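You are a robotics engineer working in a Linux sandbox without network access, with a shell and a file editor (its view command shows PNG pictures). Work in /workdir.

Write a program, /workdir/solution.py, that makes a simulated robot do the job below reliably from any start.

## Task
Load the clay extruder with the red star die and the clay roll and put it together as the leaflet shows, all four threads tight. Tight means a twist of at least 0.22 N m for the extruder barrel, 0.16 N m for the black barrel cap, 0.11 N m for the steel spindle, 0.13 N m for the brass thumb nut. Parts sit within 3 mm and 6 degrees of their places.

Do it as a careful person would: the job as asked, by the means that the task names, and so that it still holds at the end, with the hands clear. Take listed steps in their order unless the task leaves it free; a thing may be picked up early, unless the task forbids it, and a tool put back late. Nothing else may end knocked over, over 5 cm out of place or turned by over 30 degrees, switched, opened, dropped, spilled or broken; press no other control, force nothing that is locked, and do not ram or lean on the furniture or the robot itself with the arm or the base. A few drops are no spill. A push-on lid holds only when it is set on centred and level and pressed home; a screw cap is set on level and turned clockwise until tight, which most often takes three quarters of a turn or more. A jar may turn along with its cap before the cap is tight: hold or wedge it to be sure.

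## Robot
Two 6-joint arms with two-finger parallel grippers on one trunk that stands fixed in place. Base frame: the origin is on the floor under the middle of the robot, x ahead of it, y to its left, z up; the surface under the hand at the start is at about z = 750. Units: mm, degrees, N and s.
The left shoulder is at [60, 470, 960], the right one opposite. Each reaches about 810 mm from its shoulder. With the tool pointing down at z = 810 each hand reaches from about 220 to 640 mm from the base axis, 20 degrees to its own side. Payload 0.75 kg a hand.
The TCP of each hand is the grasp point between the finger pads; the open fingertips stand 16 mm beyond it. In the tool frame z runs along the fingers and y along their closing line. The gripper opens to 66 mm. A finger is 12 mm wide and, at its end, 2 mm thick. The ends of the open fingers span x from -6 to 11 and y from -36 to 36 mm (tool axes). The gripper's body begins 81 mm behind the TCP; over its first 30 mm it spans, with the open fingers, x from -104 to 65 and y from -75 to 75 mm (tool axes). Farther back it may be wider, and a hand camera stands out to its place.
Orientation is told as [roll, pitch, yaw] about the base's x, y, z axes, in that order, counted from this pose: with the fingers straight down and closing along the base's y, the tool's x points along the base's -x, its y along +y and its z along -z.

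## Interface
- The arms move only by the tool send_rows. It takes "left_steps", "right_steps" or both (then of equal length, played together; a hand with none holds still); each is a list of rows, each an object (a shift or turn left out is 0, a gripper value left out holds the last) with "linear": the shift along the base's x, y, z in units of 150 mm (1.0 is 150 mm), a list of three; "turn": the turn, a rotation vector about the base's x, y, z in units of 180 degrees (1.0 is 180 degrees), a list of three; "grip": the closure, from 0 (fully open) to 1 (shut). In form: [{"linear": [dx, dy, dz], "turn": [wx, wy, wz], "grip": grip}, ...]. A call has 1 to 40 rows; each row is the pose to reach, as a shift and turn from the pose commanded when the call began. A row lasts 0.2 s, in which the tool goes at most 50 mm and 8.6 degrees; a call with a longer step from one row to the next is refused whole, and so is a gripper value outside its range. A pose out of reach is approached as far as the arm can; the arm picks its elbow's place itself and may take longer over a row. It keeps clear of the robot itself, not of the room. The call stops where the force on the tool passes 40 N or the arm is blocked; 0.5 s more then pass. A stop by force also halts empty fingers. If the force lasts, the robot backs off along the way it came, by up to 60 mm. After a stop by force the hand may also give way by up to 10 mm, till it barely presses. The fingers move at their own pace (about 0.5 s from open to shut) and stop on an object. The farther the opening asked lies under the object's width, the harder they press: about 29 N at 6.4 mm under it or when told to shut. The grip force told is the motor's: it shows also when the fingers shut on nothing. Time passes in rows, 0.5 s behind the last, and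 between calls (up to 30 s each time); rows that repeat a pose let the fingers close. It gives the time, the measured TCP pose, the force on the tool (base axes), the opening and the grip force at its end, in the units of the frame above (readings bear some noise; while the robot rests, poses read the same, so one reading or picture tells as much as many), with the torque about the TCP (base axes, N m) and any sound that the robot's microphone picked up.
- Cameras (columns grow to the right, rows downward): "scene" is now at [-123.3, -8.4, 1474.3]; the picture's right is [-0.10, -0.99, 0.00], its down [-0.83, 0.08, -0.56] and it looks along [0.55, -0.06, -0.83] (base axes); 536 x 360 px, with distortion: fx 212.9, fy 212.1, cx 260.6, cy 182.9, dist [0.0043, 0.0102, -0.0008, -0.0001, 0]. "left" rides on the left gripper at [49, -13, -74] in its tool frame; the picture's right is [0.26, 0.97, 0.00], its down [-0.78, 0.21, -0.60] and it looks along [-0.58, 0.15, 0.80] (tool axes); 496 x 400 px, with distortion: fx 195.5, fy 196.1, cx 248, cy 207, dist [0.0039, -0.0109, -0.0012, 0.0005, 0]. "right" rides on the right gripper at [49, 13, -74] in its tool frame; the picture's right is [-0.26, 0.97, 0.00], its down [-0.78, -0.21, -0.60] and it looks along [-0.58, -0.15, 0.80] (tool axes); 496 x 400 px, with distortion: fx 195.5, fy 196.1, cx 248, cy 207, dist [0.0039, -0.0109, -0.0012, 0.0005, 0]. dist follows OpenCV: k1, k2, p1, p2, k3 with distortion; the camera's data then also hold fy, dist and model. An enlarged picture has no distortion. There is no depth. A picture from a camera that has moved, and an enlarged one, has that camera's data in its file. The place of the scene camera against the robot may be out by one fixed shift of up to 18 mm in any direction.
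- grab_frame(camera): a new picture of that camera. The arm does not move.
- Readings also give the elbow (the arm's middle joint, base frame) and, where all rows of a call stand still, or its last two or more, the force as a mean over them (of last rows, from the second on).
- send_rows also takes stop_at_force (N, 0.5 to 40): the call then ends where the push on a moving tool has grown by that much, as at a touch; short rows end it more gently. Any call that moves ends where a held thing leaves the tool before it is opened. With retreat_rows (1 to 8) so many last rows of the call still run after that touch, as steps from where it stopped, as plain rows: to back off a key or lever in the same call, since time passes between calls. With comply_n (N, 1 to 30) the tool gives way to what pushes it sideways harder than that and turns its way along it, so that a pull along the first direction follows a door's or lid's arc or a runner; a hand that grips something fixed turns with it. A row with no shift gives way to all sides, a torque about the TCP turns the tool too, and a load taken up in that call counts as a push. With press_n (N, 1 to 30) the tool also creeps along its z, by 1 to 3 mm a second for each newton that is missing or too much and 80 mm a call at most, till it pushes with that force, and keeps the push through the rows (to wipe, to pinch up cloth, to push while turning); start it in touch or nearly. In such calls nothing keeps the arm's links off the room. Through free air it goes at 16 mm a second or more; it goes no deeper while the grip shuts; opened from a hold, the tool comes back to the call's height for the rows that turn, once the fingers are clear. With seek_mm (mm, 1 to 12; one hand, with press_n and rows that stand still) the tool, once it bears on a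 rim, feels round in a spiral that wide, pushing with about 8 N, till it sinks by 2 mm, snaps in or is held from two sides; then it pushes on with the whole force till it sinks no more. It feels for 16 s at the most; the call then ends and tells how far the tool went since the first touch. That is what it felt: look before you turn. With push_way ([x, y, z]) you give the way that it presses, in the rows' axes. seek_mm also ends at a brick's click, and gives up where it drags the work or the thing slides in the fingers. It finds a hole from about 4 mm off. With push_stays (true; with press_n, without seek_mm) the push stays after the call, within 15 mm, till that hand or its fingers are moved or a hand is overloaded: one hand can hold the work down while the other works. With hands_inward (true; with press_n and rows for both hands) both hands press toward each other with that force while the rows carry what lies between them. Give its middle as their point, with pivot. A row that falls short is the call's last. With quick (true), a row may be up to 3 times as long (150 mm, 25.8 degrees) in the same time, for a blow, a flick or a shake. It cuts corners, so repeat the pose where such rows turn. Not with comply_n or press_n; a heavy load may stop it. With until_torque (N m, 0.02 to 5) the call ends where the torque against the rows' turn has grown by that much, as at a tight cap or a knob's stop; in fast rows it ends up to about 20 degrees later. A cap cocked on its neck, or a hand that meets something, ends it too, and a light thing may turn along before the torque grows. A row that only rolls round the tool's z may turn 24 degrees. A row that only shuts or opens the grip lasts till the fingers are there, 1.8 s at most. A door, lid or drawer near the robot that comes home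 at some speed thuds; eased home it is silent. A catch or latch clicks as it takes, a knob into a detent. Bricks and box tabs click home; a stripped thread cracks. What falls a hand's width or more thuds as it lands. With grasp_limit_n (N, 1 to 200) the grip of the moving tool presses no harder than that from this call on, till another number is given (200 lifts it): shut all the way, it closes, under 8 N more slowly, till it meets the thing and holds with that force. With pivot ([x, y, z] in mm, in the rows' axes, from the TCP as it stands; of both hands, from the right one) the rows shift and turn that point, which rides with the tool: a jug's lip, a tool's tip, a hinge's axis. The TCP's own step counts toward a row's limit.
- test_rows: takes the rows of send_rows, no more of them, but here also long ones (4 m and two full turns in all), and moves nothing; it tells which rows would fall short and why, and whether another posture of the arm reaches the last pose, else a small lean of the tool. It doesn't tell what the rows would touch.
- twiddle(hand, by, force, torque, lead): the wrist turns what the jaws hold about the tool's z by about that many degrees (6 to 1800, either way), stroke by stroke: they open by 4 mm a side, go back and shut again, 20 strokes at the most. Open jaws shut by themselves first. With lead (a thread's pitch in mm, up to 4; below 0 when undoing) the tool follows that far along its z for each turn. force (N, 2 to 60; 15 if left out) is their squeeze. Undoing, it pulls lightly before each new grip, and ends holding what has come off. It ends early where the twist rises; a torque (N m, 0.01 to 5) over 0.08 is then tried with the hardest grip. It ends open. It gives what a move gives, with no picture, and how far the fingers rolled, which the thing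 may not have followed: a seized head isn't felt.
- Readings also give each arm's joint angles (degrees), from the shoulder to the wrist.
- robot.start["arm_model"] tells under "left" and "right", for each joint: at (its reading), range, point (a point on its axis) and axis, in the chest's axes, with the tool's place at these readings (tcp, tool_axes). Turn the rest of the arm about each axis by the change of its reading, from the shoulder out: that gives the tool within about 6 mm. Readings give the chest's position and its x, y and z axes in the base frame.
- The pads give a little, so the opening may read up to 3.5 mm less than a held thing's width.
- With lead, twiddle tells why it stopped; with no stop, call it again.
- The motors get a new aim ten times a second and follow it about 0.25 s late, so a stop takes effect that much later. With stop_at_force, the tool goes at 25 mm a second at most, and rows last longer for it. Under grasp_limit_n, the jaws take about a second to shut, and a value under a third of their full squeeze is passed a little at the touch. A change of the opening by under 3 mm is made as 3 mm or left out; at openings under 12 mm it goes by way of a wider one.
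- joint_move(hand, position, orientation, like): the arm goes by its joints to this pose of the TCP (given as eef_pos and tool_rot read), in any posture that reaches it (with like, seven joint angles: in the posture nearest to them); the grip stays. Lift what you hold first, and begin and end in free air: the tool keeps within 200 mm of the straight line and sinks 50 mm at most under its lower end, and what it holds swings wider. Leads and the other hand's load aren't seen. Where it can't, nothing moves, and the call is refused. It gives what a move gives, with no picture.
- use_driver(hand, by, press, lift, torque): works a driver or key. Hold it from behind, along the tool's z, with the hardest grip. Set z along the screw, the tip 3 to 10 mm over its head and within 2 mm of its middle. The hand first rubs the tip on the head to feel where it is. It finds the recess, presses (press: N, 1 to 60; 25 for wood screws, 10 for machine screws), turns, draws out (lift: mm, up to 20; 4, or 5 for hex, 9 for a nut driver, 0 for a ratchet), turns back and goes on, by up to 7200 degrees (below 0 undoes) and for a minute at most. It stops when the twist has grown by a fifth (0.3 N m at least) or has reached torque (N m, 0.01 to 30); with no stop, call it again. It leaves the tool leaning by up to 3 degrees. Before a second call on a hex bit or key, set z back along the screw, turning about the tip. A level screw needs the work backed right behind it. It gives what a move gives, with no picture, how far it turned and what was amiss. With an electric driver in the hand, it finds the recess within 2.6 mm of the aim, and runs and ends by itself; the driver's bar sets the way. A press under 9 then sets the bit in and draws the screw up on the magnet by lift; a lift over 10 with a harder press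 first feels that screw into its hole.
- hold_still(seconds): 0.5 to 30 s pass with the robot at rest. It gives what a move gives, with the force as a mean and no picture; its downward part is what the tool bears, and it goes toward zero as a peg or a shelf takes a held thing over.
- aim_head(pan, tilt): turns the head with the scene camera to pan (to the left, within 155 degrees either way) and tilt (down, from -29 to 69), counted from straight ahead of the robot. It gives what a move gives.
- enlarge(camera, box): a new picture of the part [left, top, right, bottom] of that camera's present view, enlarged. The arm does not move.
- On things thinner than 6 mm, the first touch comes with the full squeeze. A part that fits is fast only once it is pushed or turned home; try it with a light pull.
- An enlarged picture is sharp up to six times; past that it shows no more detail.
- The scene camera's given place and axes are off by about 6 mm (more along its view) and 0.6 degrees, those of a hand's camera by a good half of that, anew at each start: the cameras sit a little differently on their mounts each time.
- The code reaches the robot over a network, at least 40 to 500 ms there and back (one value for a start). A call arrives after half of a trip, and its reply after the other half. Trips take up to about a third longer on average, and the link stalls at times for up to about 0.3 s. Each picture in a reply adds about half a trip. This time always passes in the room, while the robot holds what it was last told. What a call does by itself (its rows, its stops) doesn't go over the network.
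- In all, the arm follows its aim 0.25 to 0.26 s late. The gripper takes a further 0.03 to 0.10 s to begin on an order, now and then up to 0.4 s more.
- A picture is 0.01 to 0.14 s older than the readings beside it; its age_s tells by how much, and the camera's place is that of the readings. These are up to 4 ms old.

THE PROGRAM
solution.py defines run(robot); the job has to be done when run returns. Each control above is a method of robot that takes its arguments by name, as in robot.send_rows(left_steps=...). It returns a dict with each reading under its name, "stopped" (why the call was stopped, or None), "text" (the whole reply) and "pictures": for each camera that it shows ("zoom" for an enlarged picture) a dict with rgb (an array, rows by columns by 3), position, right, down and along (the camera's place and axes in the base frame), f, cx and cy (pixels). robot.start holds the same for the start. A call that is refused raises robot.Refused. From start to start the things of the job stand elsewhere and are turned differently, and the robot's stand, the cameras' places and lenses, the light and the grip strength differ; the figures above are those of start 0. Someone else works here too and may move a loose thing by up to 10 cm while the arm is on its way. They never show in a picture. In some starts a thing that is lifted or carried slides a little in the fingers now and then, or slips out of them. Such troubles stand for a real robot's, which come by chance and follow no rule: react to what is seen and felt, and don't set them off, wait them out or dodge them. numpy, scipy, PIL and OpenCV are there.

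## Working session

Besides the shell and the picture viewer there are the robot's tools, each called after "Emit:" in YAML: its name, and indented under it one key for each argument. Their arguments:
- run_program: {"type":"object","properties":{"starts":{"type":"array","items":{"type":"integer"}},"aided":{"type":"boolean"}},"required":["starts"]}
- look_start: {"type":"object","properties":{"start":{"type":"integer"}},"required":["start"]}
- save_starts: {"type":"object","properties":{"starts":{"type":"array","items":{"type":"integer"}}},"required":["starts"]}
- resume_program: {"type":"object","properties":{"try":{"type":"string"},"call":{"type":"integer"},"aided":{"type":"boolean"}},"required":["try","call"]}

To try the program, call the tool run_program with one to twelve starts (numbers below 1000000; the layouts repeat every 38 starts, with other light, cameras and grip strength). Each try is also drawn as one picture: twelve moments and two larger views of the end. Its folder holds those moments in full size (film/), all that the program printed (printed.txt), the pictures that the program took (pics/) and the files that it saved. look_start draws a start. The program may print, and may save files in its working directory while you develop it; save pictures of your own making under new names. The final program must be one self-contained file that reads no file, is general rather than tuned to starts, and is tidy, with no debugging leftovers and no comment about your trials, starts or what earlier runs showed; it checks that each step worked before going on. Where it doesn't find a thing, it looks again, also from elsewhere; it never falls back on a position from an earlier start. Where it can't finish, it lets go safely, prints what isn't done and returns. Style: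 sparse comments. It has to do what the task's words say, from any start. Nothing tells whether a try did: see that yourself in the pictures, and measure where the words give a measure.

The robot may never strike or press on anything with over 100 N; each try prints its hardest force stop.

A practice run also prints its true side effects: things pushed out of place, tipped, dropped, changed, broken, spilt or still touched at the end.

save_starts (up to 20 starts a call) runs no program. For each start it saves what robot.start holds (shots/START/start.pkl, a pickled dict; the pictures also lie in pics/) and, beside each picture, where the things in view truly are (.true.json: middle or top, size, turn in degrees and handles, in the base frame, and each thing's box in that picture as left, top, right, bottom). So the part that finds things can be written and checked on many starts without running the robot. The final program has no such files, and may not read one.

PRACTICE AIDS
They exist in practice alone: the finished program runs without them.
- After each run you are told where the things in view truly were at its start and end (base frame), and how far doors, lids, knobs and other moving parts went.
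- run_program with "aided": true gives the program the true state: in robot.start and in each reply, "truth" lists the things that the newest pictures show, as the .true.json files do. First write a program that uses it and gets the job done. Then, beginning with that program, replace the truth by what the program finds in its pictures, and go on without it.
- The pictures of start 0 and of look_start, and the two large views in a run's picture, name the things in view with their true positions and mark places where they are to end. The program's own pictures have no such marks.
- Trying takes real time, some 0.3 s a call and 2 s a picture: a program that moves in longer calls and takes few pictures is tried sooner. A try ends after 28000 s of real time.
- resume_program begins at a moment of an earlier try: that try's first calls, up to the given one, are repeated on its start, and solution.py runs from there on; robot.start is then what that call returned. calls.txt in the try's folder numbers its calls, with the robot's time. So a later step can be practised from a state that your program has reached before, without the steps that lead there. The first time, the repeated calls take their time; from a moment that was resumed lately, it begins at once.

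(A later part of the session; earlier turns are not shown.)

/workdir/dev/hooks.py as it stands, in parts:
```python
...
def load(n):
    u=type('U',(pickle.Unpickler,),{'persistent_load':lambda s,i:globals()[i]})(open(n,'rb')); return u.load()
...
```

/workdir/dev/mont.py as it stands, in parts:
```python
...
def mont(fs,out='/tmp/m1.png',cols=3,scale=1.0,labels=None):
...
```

```bash
cd /workdir/dev; cat src/00_core.py src/10_robot.py
```

```text
"""Loads and assembles the clay extruder. Lengths are in mm, angles in degrees."""
import itertools

import cv2
import numpy as np
from scipy.ndimage import gaussian_filter1d
from scipy.optimize import least_squares
from scipy.spatial import ConvexHull
from scipy.spatial.transform import Rotation

TABLE_Z, BOARD_Z = 750.0, 760.0
BOARD_HALF = np.array([160.0, 400.0])
UP = np.array([0.0, 0.0, 1.0])


class Trouble(Exception):
    """A step did not work."""


# ---------------------------------------------------------------- geometry

def pose(at=(0, 0, 0), turn=(0, 0, 0)):
    T = np.eye(4)
    T[:3, :3] = cv2.Rodrigues(np.radians(np.array(turn, float)))[0]
    T[:3, 3] = at
    return T


def shift(x=0.0, y=0.0, z=0.0):
    return pose((x, y, z))


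def spin(axis, angle):
    """Turn about the x (0), y (1) or z (2) axis; the angle may be an array."""
    a = np.radians(angle)
    T = np.zeros(np.shape(a) + (4, 4))
    i, j = (axis + 1) % 3, (axis + 2) % 3
    T[..., 3, 3] = T[..., axis, axis] = 1
    T[..., i, i] = T[..., j, j] = np.cos(a)
    T[..., j, i] = np.sin(a)
    T[..., i, j] = -np.sin(a)
    return T


def inv(T):
    return np.linalg.inv(T)


def carry(T, points):
    return np.asarray(points, float) @ T[:3, :3].T + T[:3, 3]


def turn_between(A, B):
    return Rotation.from_matrix(B[:3, :3] @ A[:3, :3].T).as_rotvec(degrees=True)


def nudged(T, by=(0, 0, 0), turn=(0, 0, 0), about=None):
    """T turned about a point (its own origin by default) and shifted, in base axes."""
    about = T[:3, 3] if about is None else np.asarray(about, float)
    return pose(about + by, turn) @ pose(-about) @ T


def norm(v):
    return np.linalg.norm(v, axis=-1)


def unit(v):
    return v / np.maximum(norm(v), 1e-9)[..., None]


def wrap(angle, period=360.0):
    return (angle + period / 2) % period - period / 2


def angle_between(a, b):
    return np.degrees(np.arccos(np.clip(np.sum(unit(a) * unit(b), -1), -1, 1)))


def turn_onto(a, b):
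    return unit(np.cross(a, b)) * angle_between(a, b)


def heading(v):
    return np.degrees(np.arctan2(v[1], v[0]))


# ---------------------------------------------------------------- arm kinematics

TOOL_DOWN = spin(1, 180.0)
UPPER, CRANK, FOREARM, HAND = 300.0, 60.0, 300.0, 199.6
JOINT_LOW = np.array([-175.0, -104, 2, -175, -105, -175])
JOINT_HIGH = np.array([175.0, 70, 178, 175, 126, 175])


def shoulder(side):
    return np.array([60.0, 470.0 * side, 960.0])


def links(side, q):
    """Frames at the shoulder, elbow, wrist and TCP."""
    q = np.moveaxis(np.asarray(q, float), -1, 0)
    upper = pose(shoulder(side)) @ spin(2, -side * q[0]) @ spin(1, q[1])
    elbow = upper @ shift(CRANK, 0, UPPER) @ spin(1, q[2])
    wrist = elbow @ shift(z=FOREARM) @ spin(2, -side * q[3]) @ spin(1, q[4])
    return upper, elbow, wrist, wrist @ spin(2, -side * q[5]) @ shift(z=HAND)


def forward(side, q):
    return links(side, q)[3]


def inverse(side, T):
    """Both wrist postures for each pose, shape (..., 2, 6); NaN where out of reach."""
    d = T[..., :3, 3] - HAND * T[..., :3, 2] - shoulder(side)
    upper, crank = np.hypot(CRANK, UPPER), np.degrees(np.arctan2(CRANK, UPPER))
    cos = (norm(d) ** 2 - upper ** 2 - FOREARM ** 2) / (2 * upper * FOREARM)
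    bend = np.arccos(np.clip(cos, -1, 1))
    swing = np.degrees(np.arctan2(d[..., 1], d[..., 0]))
    lean = np.degrees(np.arctan2(norm(d[..., :2]), d[..., 2])
                      - np.arctan2(FOREARM * np.sin(bend), upper + FOREARM * np.cos(bend)))
    bend = np.degrees(bend)
    M = spin(1, -lean - bend) @ spin(2, -swing) @ T
    roll = np.degrees(np.arctan2(M[..., 1, 2], M[..., 0, 2]))
    pitch = np.degrees(np.arccos(np.clip(M[..., 2, 2], -1, 1)))
    twist = np.degrees(np.arctan2(M[..., 2, 1], -M[..., 2, 0]))
    q = np.stack([np.stack([-side * swing, lean - crank, bend + crank, wrap(-side * roll + flip),
                            sign * pitch, wrap(-side * twist + flip)], -1)
                  for sign, flip in ((1, 0), (-1, 180))], -2)
    return np.where((np.abs(cos) <= 1)[..., None, None], q, np.nan)


def nearest_posture(side, T, near):
    both = near + wrap(inverse(side, T) - near)
    return both[np.argmin(np.abs(both - near).sum(-1))]


def droop(side, q):
    """How far the joints give under the arm's own weight."""
    _, elbow, wrist, tool = links(side, q)
    out = unit((wrist[:3, 3] - shoulder(side)) * [1, 1, 0])
    e, w, t = ((T[:3, 3] - shoulder(side)) @ out for T in (elbow, wrist, tool @ shift(z=-120)))
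    return np.array([0, 1.33 * (e + t) + 0.7 * w, 0.66 * (w - e) + 1.25 * (t - e), 0, 0, 0]) / 1000


# ---------------------------------------------------------------- robot

class Link:
    """Passes calls to the robot and keeps the newest readings."""

    def __init__(self, robot):
        self.robot = robot
        self.state = dict(robot.start)

    def call(self, name, **arguments):
        try:
            reply = getattr(self.robot, name)(**arguments)
        except self.robot.Refused as refusal:
            raise Trouble(f"{name} was refused: {refusal}") from refusal
        self.state.update(reply)
        return reply

    def shoot(self, camera, box=None):
        if box is None:
            return self.call("grab_frame", camera=camera)["pictures"][camera]
        return self.call("enlarge", camera=camera, box=[int(v) for v in box])["pictures"]["zoom"]


class View:
    """A picture with its lens and its place."""

    def __init__(self, shot, owner=None):
        self.rgb = np.ascontiguousarray(shot["rgb"][..., :3])
        self.size = np.array(self.rgb.shape[1::-1])
        self.focal = np.array([shot["f"], shot.get("fy", shot["f"])], float)
        self.centre = np.array([shot["cx"], shot["cy"]], float)
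        self.dist = shot.get("dist")
        u, _, v = np.linalg.svd(np.stack([shot["right"], shot["down"], shot["along"]], 1))
        self.told = pose(shot["position"])
        self.told[:3, :3] = u @ v
        self.pose = self.told if owner is None else owner.true_camera(self.told)
        self.owner = owner

    @property
    def eye(self):
        return self.pose[:3, 3]

    def project(self, points):
        d = (np.asarray(points, float) - self.eye) @ self.pose[:3, :3]
        xy = d[..., :2] / np.maximum(d[..., 2:], 1e-3)
        if self.dist is not None:
            k1, k2, p1, p2, k3 = self.dist
            x, y = np.moveaxis(np.clip(xy, -3, 3), -1, 0)
            r = x * x + y * y
            gain = r * (k1 + r * (k2 + r * k3))
            bent = np.stack([x * gain + 2 * p1 * x * y + p2 * (r + 2 * x * x),
                             y * gain + 2 * p2 * x * y + p1 * (r + 2 * y * y)], -1)
            xy = xy + bent * (r < 4)[..., None]
        return xy * self.focal + self.centre

    def margin(self, uv):
        return np.minimum(uv, self.size - 1 - uv).min(-1)

    def sample(self, uv, image=None):
        grid = np.clip(uv, -9, 9999).astype(np.float32)
        image = self.rgb if image is None else image
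        return cv2.remap(image, grid[..., 0], grid[..., 1], cv2.INTER_LINEAR, borderMode=cv2.BORDER_REPLICATE)


class Camera:
    """Wide and enlarged pictures of one camera."""

    def __init__(self, link, name):
        self.link, self.name = link, name
        self.lens = View(link.robot.start["pictures"][name])

    def wide(self):
        view = View(self.link.shoot(self.name), self)
        self.lens = view
        return view

    def close_up(self, points, most=6.0):
        """An enlarged picture that takes in these points, or None if they are out of view."""
        self.lens.pose = self.camera_now()
        uv, size = self.lens.project(points), self.lens.size
        low, high = np.clip(uv.min(0), 0, size), np.clip(uv.max(0), 0, size)
        if (high - low).min() < 2:
            return None
        half = size / 2 * np.clip(((high - low) / size).max(), 1 / most, 0.8)
        middle = np.clip((low + high) / 2, half, size - half)
        return View(self.link.shoot(self.name, np.r_[middle - half, middle + half]), self)


class Head(Camera):
    def __init__(self, link):
        super().__init__(link, "scene")
        self.correction = np.eye(4)

    def true_camera(self, told):
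        return self.correction @ told

    def camera_now(self):
        return self.true_camera(self.lens.told)


class Arm(Camera):
    """One arm with its camera. Poses and joint angles are true ones: the readings plus fitted errors."""

    LEAST_STEP = np.array([0.04, 0.04, 0.05, 0.03, 0.03, 0.1])
    ERROR_SPREAD = np.array([2, 1, 1, 4, 4, 4, 0.4, 0.4, 0.4, 4, 4, 4, 12, 12, 5, 0.8])
    OPEN = 66.0

    def __init__(self, link, name):
        super().__init__(link, name)
        self.side = 1 if name == "left" else -1
        self.mount = inv(self.told_pose()) @ self.lens.told
        self.errors = np.zeros(16)
        self.sightings = []
        self.friction = np.array([0.28, 0.28, 0.25, 0.08, 0.1, 0.2])
        self.slack = np.zeros(6)
        self.held = None

    def reading(self, what):
        return np.array(self.link.state[f"{self.name}_{what}"], float)

    def told_pose(self):
        T = pose(self.reading("eef_pos"))
        T[:3, :3] = Rotation.from_euler("xyz", self.reading("tool_rot"), degrees=True).as_matrix()
        return T @ TOOL_DOWN

    def told_joints(self, told=None):
        told = self.told_pose() if told is None else told
        near = np.delete(self.reading("joint angles"), 2)
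        q = nearest_posture(self.side, told, near)
        return near if np.isnan(q).any() else q

    @property
    def joints(self):
        return self.told_joints() + self.errors[:6]

    @property
    def tool(self):
        return self.tool_at(self.joints)

    @property
    def width(self):
        return float(self.reading("gripper_width"))

    def base(self, errors=None):
        errors = self.errors if errors is None else errors
        return nudged(np.eye(4), errors[12:15], (0, 0, errors[15]), about=shoulder(self.side))

    def tool_at(self, q):
        return self.base() @ forward(self.side, q)

    def postures(self, T):
        return inverse(self.side, inv(self.base()) @ T)

    def posture_near(self, T, near):
        return nearest_posture(self.side, inv(self.base()) @ T, near)

    def camera_at(self, told_joints, errors):
        tool = self.base(errors) @ forward(self.side, told_joints + errors[:6])
        return tool @ nudged(self.mount, errors[9:12], errors[6:9])

    def true_camera(self, told):
        return self.camera_at(self.told_joints(told @ inv(self.mount)), self.errors)

    def camera_now(self):
        return self.camera_at(self.told_joints(), self.errors)

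    def learn(self, view, seen, weight):
        """Fits joint offsets, camera mount and base shift to the places where the camera found itself."""
        self.sightings.append((self.told_joints(view.told @ inv(self.mount)), seen, weight))
        joints, places, weights = (np.array(column) for column in zip(*self.sightings))

        def misfit(errors):
            T = self.camera_at(joints, errors)
            turn = Rotation.from_matrix(places[:, :3, :3] @ T[:, :3, :3].transpose(0, 2, 1))
            gap = np.c_[turn.as_rotvec(degrees=True), places[:, :3, 3] - T[:, :3, 3]]
            return np.r_[np.einsum("nij,nj->ni", weights, gap).ravel(), errors / self.ERROR_SPREAD]

        self.errors = least_squares(misfit, self.errors, loss="soft_l1", f_scale=2.0).x
        view.pose = self.true_camera(view.told)

    def aim_for(self, told, slack):
        sag = droop(self.side, told)
        return forward(self.side, told - sag + (self.friction + 0.37 * np.abs(sag)) * slack)

    def send(self, rows, **options):
        return self.link.call("send_rows", **{f"{self.name}_steps": rows}, **options)

    def follow(self, path, **options):
        """Plays joint waypoints, leading each joint by its friction."""
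        start = at = self.told_joints()
        origin, slack, rows = self.aim_for(start, self.slack), self.slack, []
        for q in np.array(path) - self.errors[:6]:
            moves = np.abs(q - at) > self.LEAST_STEP
            slack, at = np.where(moves, np.sign(q - at), slack), np.where(moves, q, at)
            T = self.aim_for(at, slack)
            rows.append({"linear": list((T[:3, 3] - origin[:3, 3]) / 150),
                         "turn": list(turn_between(origin, T) / 180)})
        reply = self.send(rows, **options)
        if not (reply["stopped"] or options):
            turned_back = (slack * self.slack < 0) & (np.abs(at - start) > 0.7)
            short = np.clip((at - self.told_joints()) * slack, -0.4, 0.4)
            self.friction[:3] = np.clip(self.friction + 0.15 * short * turned_back, 0.1, 0.5)[:3]
        self.slack = np.zeros(6) if reply["stopped"] else slack
        return reply

    def line_path(self, T, q, step, about=None):
        """Joint waypoints that carry a point of the tool straight to where pose T puts it."""
        here = self.tool_at(q)
        about = np.zeros(3) if about is None else about
        start = carry(here, about)
        gap, turn = carry(T, about) - start, turn_between(here, T)
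        count = int(np.ceil(max(norm(gap) / step, norm(turn) / 5, 1)))
        path = []
        for part in np.arange(1, count + 1) / count:
            q = self.posture_near(nudged(here, gap * part, turn * part, start), q)
            if np.isnan(q).any():
                raise Trouble(f"the {self.name} arm cannot reach that far")
            path.append(q)
        return path

    def line(self, T, step=20.0, **options):
        path = self.line_path(T, self.joints, step)
        for first in range(0, len(path), 36):
            reply = self.follow(path[first:first + 36], **options)
            if reply["stopped"]:
                break
        return reply

    def settle(self, T, within=0.6, tip=(0, 0, 0), loose=None):
        """Brings a point of the tool to its place; along `loose` the place matters less."""
        scale = np.eye(3) if loose is None else np.eye(3) - 0.8 * np.outer(loose, loose)
        for _ in range(6):
            q = self.joints

            def gap(joints):
                now = self.tool_at(joints)
                return np.r_[scale @ (carry(T, tip) - carry(now, tip)), 0.7 * turn_between(now, T)]

            left = gap(q)
            if norm(left) < within:
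                break
            J = np.array([left - gap(q + 0.1 * d) for d in np.eye(6)]).T / 0.1
            for free in ([3, 4, 5], [0, 3, 4, 5], [0, 2, 3, 4, 5], [0, 1, 2, 3, 4, 5]):
                A = J[:, free]
                step = np.zeros(6)
                step[free] = np.linalg.solve(A.T @ A + 0.01 * np.eye(len(free)), A.T @ left)
                if norm(left - J @ step) < 0.7 * within:
                    break
            count = int(np.ceil(max(norm(left[:3]) / 15, norm(left[3:]) / 3)))
            path = [q + step * k / count for k in range(1, count + 1)]
            self.follow(path + path[-1:])
        return norm(scale @ (carry(T, tip) - carry(self.tool, tip)))

    def swing(self, q):
        """Goes to a posture by the joints."""
        start, told = self.told_joints(), q - self.errors[:6]
        slack = np.where(np.abs(told - start) > 0.5, np.sign(told - start), 0)
        T = self.aim_for(told, slack) @ TOOL_DOWN
        reply = self.link.call(
            "joint_move", hand=self.name, position=list(T[:3, 3]), like=list(np.insert(told, 2, 0.0)),
            orientation=list(Rotation.from_matrix(T[:3, :3]).as_euler("xyz", degrees=True)))
        self.slack = slack
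        return reply

    def grip(self, width, **options):
        return self.send([{"grip": float(np.clip(1 - width / self.OPEN, 0, 1))}] * 2, **options)

    def rest(self, seconds=0.5):
        return self.link.call("hold_still", seconds=seconds)
```

```bash
cd /workdir/dev; cat src/20_board.py hooks.py build.py dv.py mont.py t5.py t7.py
```

```text
# ---------------------------------------------------------------- the board as a map

def tones(rgb):
    """Log brightness of green, and the log ratios red/green and green/blue."""
    log = np.log(rgb.astype(np.float32) + 8)
    return log[..., 1], log[..., 0] - log[..., 1], log[..., 1] - log[..., 2]


def woody(rgb):
    light, red, yellow = tones(cv2.GaussianBlur(rgb, (0, 0), 0.8))
    return ((light > 3.8) & (red > 0.07) & (red < 0.5) & (yellow > 0.12) & (yellow < 0.75)
            & (red < 1.1 * yellow + 0.05) & (red > 0.3 * yellow))


def erode(mask, size):
    return cv2.erode(mask.astype(np.uint8), np.ones((size, size), np.uint8)) > 0


def masked_blur(image, mask, sigma):
    mask = mask.astype(np.float32)
    return cv2.GaussianBlur(image * mask, (0, 0), sigma) / np.maximum(cv2.GaussianBlur(mask, (0, 0), sigma), 1e-3)


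def grain(image, mask, sigma):
    """Band-passed texture of even contrast."""
    band = masked_blur(image, mask, sigma) - masked_blur(image, mask, 3 * sigma)
    weight = cv2.blur(mask.astype(np.float32), (31, 31))
    power = cv2.blur(band * band * mask, (31, 31)) / np.maximum(weight, 1e-3)
    return band / (np.sqrt(np.maximum(power, 0)) + 0.003)


def plane_grid(half, step, z):
    x, y = np.meshgrid(np.arange(-half[0], half[0] + 1e-6, step), np.arange(-half[1], half[1] + 1e-6, step),
                       indexing="ij")
    return np.stack([x, y, np.full_like(x, z)], -1)


class Board:
    """Finds the board, fixes the scene camera by its edges and keeps a top view of its grain."""

    CELL = 1.25

    def __init__(self, head):
        self.frame = self.find(head.wide())
        corners = np.array(list(itertools.product((-130, 130), (-130, 130), (0,))), float) * [1, 1.1, 1]
        self.tiles = [head.close_up(carry(self.frame, corners + [x, y, 0]))
                      for x in (-95, 95) for y in (-330, -110, 110, 330)]
        self.tiles = [tile for tile in self.tiles if tile is not None]
        self.fit_edges(head)
        local = plane_grid(BOARD_HALF + 50, self.CELL, 0.0)
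        self.grid = carry(self.frame, local)
        self.top = np.zeros(local.shape, np.uint8)
        best = np.zeros(local.shape[:2])
        for tile in self.tiles:
            uv = tile.project(self.grid)
            better = tile.margin(uv) > best
            self.top[better], best[better] = tile.sample(uv)[better], tile.margin(uv)[better]
        self.bare = erode(woody(self.top) & (np.abs(local[..., :2]) < BOARD_HALF).all(-1), 3)
        self.colour = np.median(self.top[self.bare], 0)

    @staticmethod
    def find(view):
        best = (0.0, None)
        for yaw in np.arange(-20, 20.1, 1.0):
            frame = pose((480, 0, BOARD_Z), (0, 0, yaw))
            grid = carry(frame, plane_grid((380, 720), 4.0, 0.0))
            uv = view.project(grid)
            wood = (woody(view.sample(uv)) & (view.margin(uv) > 0)).astype(np.float32)
            inner, outer = (cv2.blur(wood, size, borderType=cv2.BORDER_CONSTANT) for size in ((201, 81), (211, 91)))
            score = 2 * inner - outer * 211 * 91 / (201 * 81)
            if score.max() > best[0]:
                best = (score.max(), pose(grid[np.unravel_index(score.argmax(), score.shape)], (0, 0, yaw)))
        if best[0] < 0.45:
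            raise Trouble("the board is not to be seen")
        return best[1]

    def fit_edges(self, head):
        along = np.linspace(-0.97, 0.97, 100)
        local, outward = [], []
        for axis, sign in itertools.product((0, 1), (-1, 1)):
            normal = sign * np.eye(3)[axis]
            local += [normal * BOARD_HALF[axis] + np.eye(3)[1 - axis] * BOARD_HALF[1 - axis] * t for t in along]
            outward += [normal] * len(along)
        points, outward = carry(self.frame, local), np.array(outward) @ self.frame[:3, :3].T
        for reach in (25.0, 6.0, 2.0):
            offsets = np.arange(-reach - 2, reach + 2, 0.2)
            found = []
            for tile in self.tiles:
                uv = tile.project(points[:, None] + outward[:, None] * offsets[:, None])
                seen = (tile.margin(uv) > 2).all(1)
                if seen.any():
                    rgb = tile.sample(uv[seen], tile.rgb.astype(np.float32))
                    fall = -gaussian_filter1d(rgb[..., 0] - 0.5 * rgb[..., 2], 2.5, axis=1, order=1)
                    offset = offsets[fall[:, 6:-6].argmax(1) + 6]
                    found.append(np.c_[points[seen] + outward[seen] * offset[:, None], points[seen], outward[seen]])
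            found = np.concatenate(found)
            eye = self.tiles[0].eye

            def misfit(x):
                rays = (found[:, :3] - eye) @ pose(turn=x[:3])[:3, :3].T
                hits = eye + x[3:] + rays * (BOARD_Z - eye[2] - x[5]) / rays[:, 2:]
                return np.r_[np.sum((hits - found[:, 3:6]) * found[:, 6:], 1), x * 0.002]

            fit = least_squares(misfit, np.zeros(6), loss="cauchy", f_scale=reach / 10)
            head.correction = nudged(head.correction, fit.x[3:], fit.x[:3], about=eye)
            for tile in self.tiles:
                tile.pose = head.true_camera(tile.told)
        if np.median(np.abs(fit.fun)) > 0.6:
            raise Trouble("the board's edges do not fit")

    def ground_steps(self, field, points, mask, eye, cell):
        """How the field's values at the ground points change as the camera turns and shifts."""
        slope = np.stack([g[mask] / cell for g in np.gradient(field)], 1) @ self.frame[:2, :2].T
        rays = points[mask] - eye
        slope = np.c_[slope, -np.sum(slope * rays[:, :2], 1) / rays[:, 2]]
        return np.c_[np.cross(rays, slope) * np.pi / 180, slope]

    def pull_by_colour(self, view):
        points = self.grid[::3, ::3]
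        wanted = tones(cv2.GaussianBlur(self.top, (0, 0), 1.5)[::3, ::3])[1:]
        lit = erode(cv2.GaussianBlur(view.rgb, (0, 0), 1).max(2) > 75, 5).astype(np.uint8)
        for sigma in (8, 8, 6, 6, 4, 4, 3, 3, 2, 2, 2):
            uv = view.project(points)
            mask = (view.margin(uv) > 2) & (view.sample(uv, lit) > 0)
            mask &= norm(points - view.eye) < 3 * (view.eye[2] - BOARD_Z)
            if mask.sum() < 300:
                return
            J, r = [], []
            for seen, known in zip(tones(view.sample(uv))[1:], wanted):
                seen, known = masked_blur(seen, mask, sigma), masked_blur(known, mask, sigma)
                J.append(self.ground_steps((seen + known) / 2, points, mask, view.eye, 3 * self.CELL))
                r.append((seen - known)[mask] - np.median((seen - known)[mask]))
            J, r = np.concatenate(J), np.concatenate(r)
            weighted = J / (1 + (r / 0.06) ** 2)[:, None]
            H = weighted.T @ J
            H += np.diag([0, 0, 0, 1, 1, 1]) * 0.3 * np.trace(H[3:, 3:]) + 1e-9 * np.eye(6)
            x = np.linalg.solve(H, weighted.T @ r)
            view.pose = nudged(view.pose, x[3:], x[:3])

    def locate(self, view, rough):
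        """Where a hand camera is, by the board's grain: (pose, weight matrix), or None."""
        guess = view.pose
        if rough:
            self.pull_by_colour(view)
        light = np.log(view.rgb.astype(np.float32).sum(2) + 10)
        known_light = np.log(self.top.astype(np.float32).sum(2) + 10)
        wood = erode(woody(view.rgb), 5).astype(np.uint8)
        near = norm(self.grid - view.eye) < min(450, 3.5 * (view.eye[2] - BOARD_Z))
        match, H = 0.0, None
        if near.sum() > 4000:
            rows, columns = (slice(index.min(), index.max() + 1) for index in np.nonzero(near))
            points = self.grid[rows, columns]
            for sigma, rounds in ((2.2, 7 if rough else 3), (1.1, 6)):
                uv = view.project(points)
                mask = (view.margin(uv) > 3) & (view.sample(uv, wood) > 0) & (self.bare & near)[rows, columns]
                core = erode(mask, 5)
                if core.sum() < 3000:
                    match = 0.0
                    break
                known = grain(known_light[rows, columns], mask, sigma)
                for _ in range(rounds):
                    seen = grain(view.sample(view.project(points), light), mask, sigma)
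                    J = self.ground_steps((seen + known) / 2, points, core, view.eye, self.CELL)
                    r = (seen - known)[core]
                    weighted = J / (1 + (r / 0.6) ** 2)[:, None]
                    H = weighted.T @ J + 1e-6 * np.eye(6)
                    x = 1.5 * np.linalg.solve(H, weighted.T @ r)
                    view.pose = nudged(view.pose, x[3:], x[:3])
                match = np.corrcoef(seen[core], known[core])[0, 1]
        found, view.pose = view.pose, guess
        if not match > 0.6:
            return None
        spread = 12 * np.linalg.inv(H) + np.diag([0.04, 0.04, 0.04, 0.15, 0.15, 0.15]) ** 2
        return found, np.linalg.cholesky(np.linalg.inv(spread)).T
import pickle, time, os
np.set_printoptions(precision=2,suppress=True,linewidth=200)
_LOG=open('log.txt','w')
def log(*a):
    print(*[round(x,2) if isinstance(x,float) else x for x in a],file=_LOG,flush=True)
_call=Link.call
def _c(self,name,**k):
    self.count=getattr(self,'count',0)+1
    r=_call(self,name,**k)
    if 'truth' in r:
        self.truth=getattr(self,'truth',{}); self.truth.update({t['name']:t for t in r['truth']})
    if r.get('stopped') or name in('twiddle',): log('   #',self.count,name,'stopped:',r.get('stopped'))
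    extra=[l for l in r['text'].split('\n') if not l.startswith(('left_','right_','chest','head','time_s','taken')) and 'times;' not in l and 'joints allow' not in l]
    if extra: log('   #',self.count,name,extra)
    return r
Link.call=_c
def _gs(self):
    d=dict(self.__dict__); d.pop('robot'); d['state']={k:v for k,v in d['state'].items() if k!='pictures'}; return d
Link.__getstate__=_gs
class _P(pickle.Pickler):
    def persistent_id(self,o): return o.__name__ if isinstance(o,type) and globals().get(o.__name__) is o else None
    def reducer_override(self,o):
        t=type(o)
        if not isinstance(o,(type,tuple)) and globals().get(t.__name__) is t and t.__module__==__name__:
            st=o.__getstate__(); return (object.__new__,(t,),st)
        return NotImplemented
def dump(o,n):
    with open(n,'wb') as f: _P(f).dump(o)
def load(n):
    u=type('U',(pickle.Unpickler,),{'persistent_load':lambda s,i:globals()[i]})(open(n,'rb')); return u.load()
def resume(robot,f):
    st=load(f); link=st[0]; link.robot=robot; link.state.update(robot.start); link.count=getattr(link,'count',0)
    return st
def truth_pose(link,board,name):
    b=link.truth['extruder ware board']; t=link.truth[name]
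    W=board.frame@inv(pose([b['centre'][0],b['centre'][1],760],(0,0,b['yaw']+90)))
    return W@pose(t['centre'],(0,0,t['yaw']))
import sys,glob,os
d=os.path.dirname(os.path.abspath(__file__))
src=''.join(open(f).read() for f in sorted(glob.glob(d+'/src/*.py')))
open(d+'/lib.py','w').write(src)
extra=''.join('\n'+open(d+'/'+f).read() for f in sys.argv[1:])
open(d+'/../solution.py','w').write(src+extra)
import os
os.makedirs('/tmp/dv',exist_ok=True); _cwd=os.getcwd(); os.chdir('/tmp/dv')
exec(''.join(open(f).read() for f in sorted(__import__('glob').glob('/workdir/dev/src/*.py')))); exec(open('/workdir/dev/hooks.py').read()); os.chdir(_cwd)
from mont import mont
import sys
from PIL import Image, ImageDraw
def mont(fs,out='/tmp/m1.png',cols=3,scale=1.0,labels=None):
    ims=[Image.open(f).convert('RGB') if isinstance(f,str) else Image.fromarray(f) for f in fs]
    w=int(max(i.size[0] for i in ims)*scale); h=int(max(i.size[1] for i in ims)*scale)
    rows=(len(ims)+cols-1)//cols
    W=Image.new('RGB',(w*min(cols,len(ims)),h*rows))
    for k,im in enumerate(ims):
        if scale!=1: im=im.resize((int(im.size[0]*scale),int(im.size[1]*scale)),Image.LANCZOS)
        W.paste(im,((k%cols)*w,(k//cols)*h))
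        t=labels[k] if labels else (fs[k].split('/')[-1][:-4] if isinstance(fs[k],str) else str(k))
        ImageDraw.Draw(W).text(((k%cols)*w+3,(k//cols)*h+2),str(t),fill=(0,255,255))
    W.save(out)
if __name__=='__main__':
    mont(sys.argv[3:],cols=int(sys.argv[1]),scale=float(sys.argv[2]))
def calibrate(arm,board):
    s=arm.side; c=board.frame[:3,3]
    for k,(reach,swing,z,tilt,lean,roll) in enumerate([(400,35,950,0,0,0),(480,50,940,-25,0,70),(430,25,930,10,15,-80),(500,45,960,0,-15,150),(620,55,940,-40,0,-150),(520,30,920,-15,25,30),(450,55,930,-10,-25,-40),(500,45,900,0,0,-130),(600,50,930,-40,-10,110)]):
        out=pose(shoulder(s)*[1,1,0],(0,0,-s*swing))
        T=out@shift(reach,0,z)@spin(1,tilt)@spin(0,s*lean)@TOOL_DOWN@spin(2,s*roll)
        q=arm.postures(T)[0]
        arm.swing(q); arm.rest(); v=arm.wide(); t=time.time()
        r=board.locate(v,k<3)
        if r is None: log(arm.name,k,'fail'); continue
        e=np.r_[turn_between(v.pose,r[0]),r[0][:3,3]-v.eye]
        arm.learn(v,*r); log(arm.name,k,e,'swing err',arm.joints-q,round(time.time()-t,1))
    log(arm.errors)
def park(arm):
    arm.swing(arm.postures(shift(300,470*arm.side,1020)@TOOL_DOWN)[0])
def run(robot):
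    link=Link(robot); head=Head(link); L,R=Arm(link,'left'),Arm(link,'right')
    park(L); park(R); link.call('aim_head',pan=0,tilt=50)
    t=time.time(); board=Board(head); log(board.frame,head.correction,time.time()-t,[v.focal[0]/head.lens.focal[0] for v in board.tiles])
    for a in (L,R): calibrate(a,board); park(a)
    dump((link,head,L,R,board),'cal.pkl'); log('calls',link.count)
    for a,T0 in ((R,shift(420,-130,930)@spin(2,40)@TOOL_DOWN),(L,shift(420,-100,930)@spin(2,-55)@spin(1,-45)@TOOL_DOWN)):
        a.swing(a.postures(T0)[0])
        for d in ([0,0,-20],[3,0,-20],[0,-2,-20],[0,0,0],[0,0,-30],[10,10,-30],[0,0,-30]):
            T=nudged(T0,d); a.line(T,8); e=a.tool[:3,3]-T[:3,3]; n=link.count; a.settle(T,.5,loose=UP)
            log(a.name,d,'line',e,'settle',link.count-n,a.tool[:3,3]-T[:3,3],turn_between(T,a.tool))
        park(a)
def run(robot):
    link,head,L,R,board=resume(robot,'/workdir/runs/008_start6/cal.pkl'); V=[]
    for a in (L,R): a.friction=np.array([0.28, 0.28, 0.25, 0.08, 0.1, 0.2])
    box=np.array(list(itertools.product((-1,1),repeat=3)))
    def look(a,name,az,back,z,size,tilt=0,dz=0):
        c=truth_pose(link,board,name)[:3,3]+[0,0,dz] if isinstance(name,str) else name
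        T=pose([c[0],c[1],z],(0,0,az))@shift(-back)@spin(1,tilt)@TOOL_DOWN
        qs=[q for q in a.postures(nudged(T,(0,0,0))) if (q>JOINT_LOW+3).all() and (q<JOINT_HIGH-3).all()]
        qh=[q for q in a.postures(nudged(T,(0,0,max(0,900-z)))) if (q>JOINT_LOW+3).all() and (q<JOINT_HIGH-3).all()]
        if not qs or not qh: log('no',name,az); return
        a.swing(qh[0]); a.line(T); a.rest()
        w=a.wide(); r=board.locate(w,False)
        if r: log(name,az,turn_between(w.pose,r[0]),r[0][:3,3]-w.eye); a.learn(w,*r)
        V.append((str(name),a.close_up(c+box*size))); a.line(nudged(T,(0,0,max(0,900-z))))
    look(L,'red star die',-25,70,800,16); look(L,'red star die',30,10,820,16)
    look(L,'red clay roll',0,90,830,26); look(L,'brass piston',-60,60,800,14); look(L,'brass piston',-130,10,830,14)
    look(L,'extruder barrel',-84,50,850,42); look(L,'extruder barrel',6,130,830,30); look(L,'extruder barrel',-174+0,20,860,42)
    look(L,'extruder stand',0,170,820,60); look(L,'extruder stand',-40,90,880,20,dz=30); look(L,'extruder stand',-80,130,870,70);look(L,'extruder stand',-20,90,900,70)
    look(L,'white catch slide',-30,50,830,45); look(L,'white catch slide',-120,20,850,45)
    L.swing(L.postures(shift(300,470,1020)@TOOL_DOWN)[0])
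    look(R,'black barrel cap',50,100,815,24); look(R,'black barrel cap',40,30,840,22)
    look(R,'brass thumb nut',10,80,800,14); look(R,'brass thumb nut',60,10,820,14)
    look(R,'steel spindle',71,0,830,32); look(R,'steel spindle',71,50,800,32); look(R,'steel spindle',161,50,810,25)
    look(R,'orange handle bar',-20,30,830,40); look(R,'orange handle bar',70,20,810,14)
    s=carry(board.frame,[100,-260,8])
    look(R,s,0,70,800,20); look(R,s,80,10,820,20)
    dump((V,board.frame,link.truth,L,R),'views.pkl')
```

```bash
cd /workdir/dev; cat > /tmp/a.py <<'E'
exec(open('dv.py').read())
V,frame,truth,L,R=load('/workdir/runs/011_start6/views.pkl')
for k,t in truth.items(): print({a:b for a,b in t.items() if a not in('box','boxes')})
print(frame)
mont([V[i][1].rgb for i in (0,1,2,3,4,14)],cols=3,scale=1.0)
print([ (i,v.rgb.shape,v.focal[0].round(0)) for i,(n,v) in enumerate(V)])
E
python3 /tmp/a.py
```

```text
Traceback (most recent call last):
  File "/tmp/a.py", line 1, in <module>
    exec(open('dv.py').read())
    ~~~~^^^^^^^^^^^^^^^^^^^^^^
  File "<string>", line 4, in <module>
ModuleNotFoundError: No module named 'mont'
```

View /tmp/m1.png

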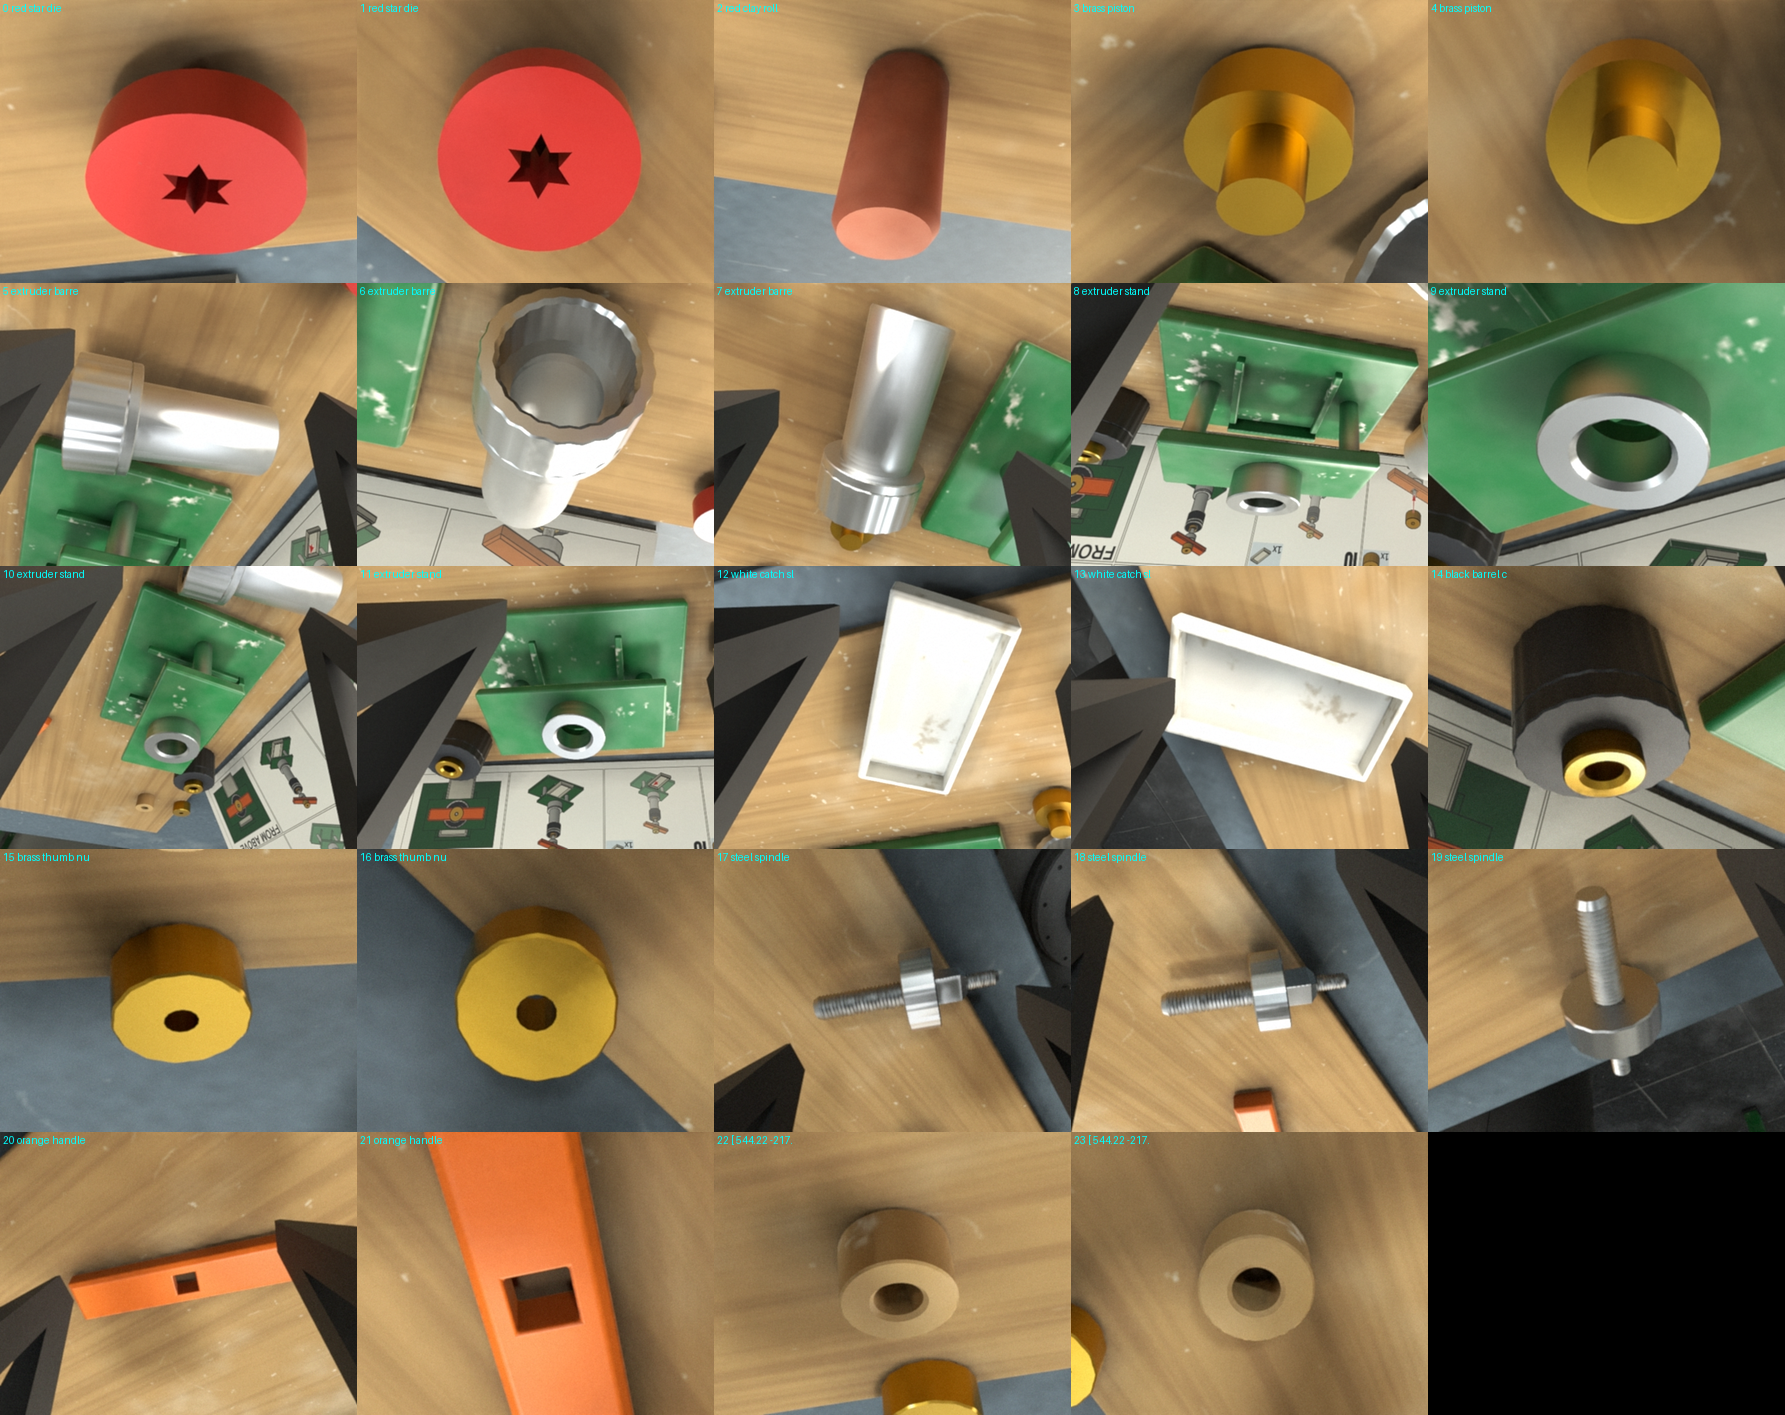

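```bash
cd /workdir/dev; sed -i 's/^from mont import mont/import sys; sys.path.insert(0,"\/workdir\/dev")\nfrom mont import mont/' dv.py; python3 /tmp/a.py; python3 - <<'E'
import json,glob
for s in range(20):
    f=glob.glob(f'/workdir/shots/{s}/pics/*scene*.true.json')
    if not f: print(s,'none'); continue
    T=json.load(open(f[0])); T=T if isinstance(T,list) else T.get('things',T)
    o=[]
    for t in T:
        n=t['name']; c=t.get('centre')
        if 'board' in n: o.insert(0,f"B{c[0]:.0f},{c[1]:.0f}")
        elif 'leaflet' in n or 'blue' in n or 'yellow' in n: pass
        else: o.append(f"{n.split()[-1][:3] if 'clay' not in n else 'cly'}{c[0]:.0f},{c[1]:.0f}"+(f"y{t['yaw']:.0f}" if n.split()[-1] in('stand','barrel','spindle','slide','bar') else '')+(f"T{t['tilt']:.0f}" if t.get('tilt',0)>2 and n.split()[-1]!='barrel' or abs(t.get('tilt',97)-97)>1.5 and n.split()[-1]=='barrel' else ''))
    print(s,' '.join(o))
E
```

```text
{'name': 'extruder stand', 'centre': [500.0, 30.0, 797.0], 'size': [160.0, 120.0, 74.0], 'yaw': -90.0, 'tilt': 0, 'foot_top_z': [760.0, 834.0]}
{'name': 'red star die', 'centre': [555.0, 256.0, 769.0], 'size': [37.0, 37.0, 18.0], 'yaw': 133.0, 'tilt': 0, 'foot_top_z': [760.0, 778.0]}
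{'name': 'red clay roll', 'centre': [527.0, 339.0, 788.0], 'size': [28.0, 28.0, 56.0], 'yaw': 54.0, 'tilt': 0, 'foot_top_z': [760.0, 816.0]}
{'name': 'brass piston', 'centre': [425.0, 150.0, 772.0], 'size': [29.0, 29.0, 24.0], 'yaw': 0.0, 'tilt': 0, 'foot_top_z': [760.0, 784.0]}
{'name': 'orange handle bar', 'centre': [365.0, -136.0, 766.0], 'size': [110.0, 22.0, 12.0], 'yaw': 69.0, 'tilt': 0, 'foot_top_z': [760.0, 772.0]}
{'name': 'white catch slide', 'centre': [323.0, 93.0, 768.0], 'size': [54.0, 110.0, 16.0], 'yaw': 59.0, 'tilt': 0, 'foot_top_z': [760.0, 776.0]}
{'name': 'extruder barrel', 'centre': [506.0, 156.0, 783.0], 'size': [52.0, 52.0, 92.0], 'yaw': 6.0, 'tilt': 97, 'foot_top_z': [752.0, 815.0]}
{'name': 'black barrel cap', 'centre': [564.0, -93.0, 780.0], 'size': [48.0, 48.0, 40.0], 'yaw': -175.0, 'tilt': 0, 'foot_top_z': [760.0, 800.0]}
{'name': 'steel spindle', 'centre': [298.0, -268.0, 775.0], 'size': [30.0, 30.0, 72.0], 'yaw': -19.0, 'tilt': 90, 'foot_top_z': [760.0, 790.0]}
{'name': 'brass thumb nut', 'centre': [598.0, -231.0, 766.0], 'size': [27.0, 27.0, 13.0], 'yaw': -148.0, 'tilt': 0, 'foot_top_z': [760.0, 773.0]}
{'name': 'yellow square die', 'centre': [345.0, 340.0, 769.0], 'size': [37.0, 37.0, 18.0], 'yaw': -90.0, 'tilt': 0, 'foot_top_z': [760.0, 778.0]}
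{'name': 'extruder ware board', 'centre': [440.0, 30.0, 763.0], 'size': [800.0, 320.0, 26.0], 'yaw': -90.0, 'tilt': 0, 'foot_top_z': [750.0, 776.0]}
{'name': 'blue round die', 'centre': [345.0, 190.0, 769.0], 'size': [37.0, 37.0, 18.0], 'yaw': -90.0, 'tilt': 0, 'foot_top_z': [760.0, 778.0]}
{'name': 'extruder leaflet', 'centre': [711.0, 33.0, 883.0], 'size': [420.0, 193.0, 265.0], 'yaw': -91.0, 'tilt': 0, 'foot_top_z': [750.0, 1015.0]}
[[  1.     0.02   0.   448.77]
 [ -0.02   1.     0.    44.55]
 [  0.     0.     1.   760.  ]
 [  0.     0.     0.     1.  ]]
[(0, (394, 496, 3), np.float64(1152.0)), (1, (394, 496, 3), np.float64(922.0)), (2, (394, 496, 3), np.float64(778.0)), (3, (394, 496, 3), np.float64(1120.0)), (4, (394, 496, 3), np.float64(1123.0)), (5, (394, 496, 3), np.float64(471.0)), (6, (394, 496, 3), np.float64(768.0)), (7, (394, 496, 3), np.float64(457.0)), (8, (394, 496, 3), np.float64(425.0)), (9, (394, 496, 3), np.float64(1044.0)), (10, (394, 496, 3), np.float64(360.0)), (11, (394, 496, 3), np.float64(410.0)), (12, (394, 496, 3), np.float64(443.0)), (13, (394, 496, 3), np.float64(443.0)), (14, (394, 496, 3), np.float64(847.0)), (15, (394, 496, 3), np.float64(1152.0)), (16, (394, 496, 3), np.float64(1106.0)), (17, (394, 496, 3), np.float64(476.0)), (18, (394, 496, 3), np.float64(498.0)), (19, (394, 496, 3), np.float64(684.0)), (20, (394, 496, 3), np.float64(455.0)), (21, (394, 496, 3), np.float64(1121.0)), (22, (394, 496, 3), np.float64(965.0)), (23, (394, 496, 3), np.float64(815.0))]
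0 B440,30 sta500,30y-90 die268,109T6 cly421,201 pis267,322T27 bar378,-221y76 sli351,-46y-105 bar486,363y-162 cap472,-307 spi299,-248y30T90 nut478,-207
1 B490,-20 sta550,-20y-90 die319,232T6 cly408,84 pis580,257 bar521,-329y-85 sli576,136y50 bar470,309y-14 cap499,-164 spi604,-314y105T90 nut336,-131
2 B440,-70 sta500,-70y-90 die494,162 cly562,145 pis417,236 bar411,-317y-142 sli345,-70y0 bar484,59y-123 cap508,-387 spi289,-181y139T90 nut270,-10T30
3 B440,130 sta500,130y-90 die559,427 cly554,364 pis356,366 bar491,-115y-93 sli361,194y153 bar537,256y-128 cap284,39 spi424,-179y121T90 nut461,5
4 B440,30 sta500,30y-90 die522,343 cly541,254 pis269,239T33 bar511,-202y-155 sli310,50y141 bar449,281y-31 cap496,-323 spi484,-83y-37T90 nut389,-60
5 B490,30 sta550,30y-90 die571,341 cly569,245 pis312,298 bar445,-92y11 sli341,-156y176 bar511,173y40 cap571,-160 spi510,-296y-49T90 nut438,-194
6 B440,30 sta500,30y-90 die555,256 cly527,339 pis425,150 bar365,-136y69 sli323,93y59 bar506,156y6 cap564,-93 spi298,-268y-19T90 nut598,-231
7 B432,37 sta477,-37y77 die397,293 cly557,253 pis315,140 bar303,-239y-104 sli467,196y94 bar408,380y118 cap553,-291 spi537,-173y115T90 nut387,-188
8 B490,80 sta550,80y-90 die482,272 cly473,375 pis553,249 bar475,-254y-146 sli456,-133y-78 bar552,417y71 cap317,-186T19 spi556,-48y46T90 nut320,-94T28
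9 B490,80 sta550,80y-90 die463,338 cly588,-58 pis360,329 bar614,-276y54 sli376,4y115 bar479,422y-34 cap338,-198 spi526,-151y-37T90 nut468,-208
10 B440,-70 sta500,-70y-90 die379,36 cly428,249 pis267,82T28 bar302,-341y43 sli367,-60y160 bar534,201y169 cap447,-388 spi497,-199y-101T90 nut369,-171
11 B428,-21 sta442,-337y-169 die458,114 cly274,-90 pis405,185 bar312,-177y-77 sli344,45y-152 bar545,257y90 cap485,-217 spi375,-151y139T90 nut376,-222
12 B490,-20 sta550,18y-74 die522,334 cly334,74 pis493,211 bar340,-146y117 sli411,12y-14 bar610,171y-39 cap581,-376 spi503,-240y65T90 nut585,-130
13 B440,30 sta514,102y-73 die445,347 cly457,-95 pis340,249 bar437,-291y162 sli360,-40y-94 bar517,365y100 cap388,-127 spi584,-288y-19T90 nut475,-157
14 B440,30 sta500,30y-90 die410,172 cly569,139 pis471,329 bar311,-108y26 sli294,18y14 bar410,264y-9 cap374,-246 spi578,-310y32T90 nut399,-164
15 B490,80 sta550,80y-90 die557,335 cly566,281 pis311,356 bar353,-139y-113 sli404,24y111 bar569,219y45 cap521,-134 spi441,-185y49T90 nut311,-2
16 B540,30 sta600,30y-90 die366,251T5 cly501,336 pis649,194 bar412,-206y163 sli460,84y-22 bar610,253y-90 cap514,-106 spi726,-267y105T90 nut368,-2T26
17 B440,80 sta500,80y-90 die452,241 cly542,339 pis382,176 bar312,-198y9 sli310,-59y14 bar555,246y10 cap472,-94 spi501,-180y-104T90 nut450,-216
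18 B490,-20 sta550,-20y-90 die453,166 cly492,323 pis509,265 bar441,-226y-35 sli402,-102y-13 bar402,37y78 cap683,-302 spi344,-282y-4T90 nut453,-318
19 B490,-20 sta550,-20y-90 die621,258 cly624,144 pis311,122 bar500,-336y130 sli370,-15y118 bar463,298y13 cap525,-179 spi309,-254y-103T90 nut450,-141
```

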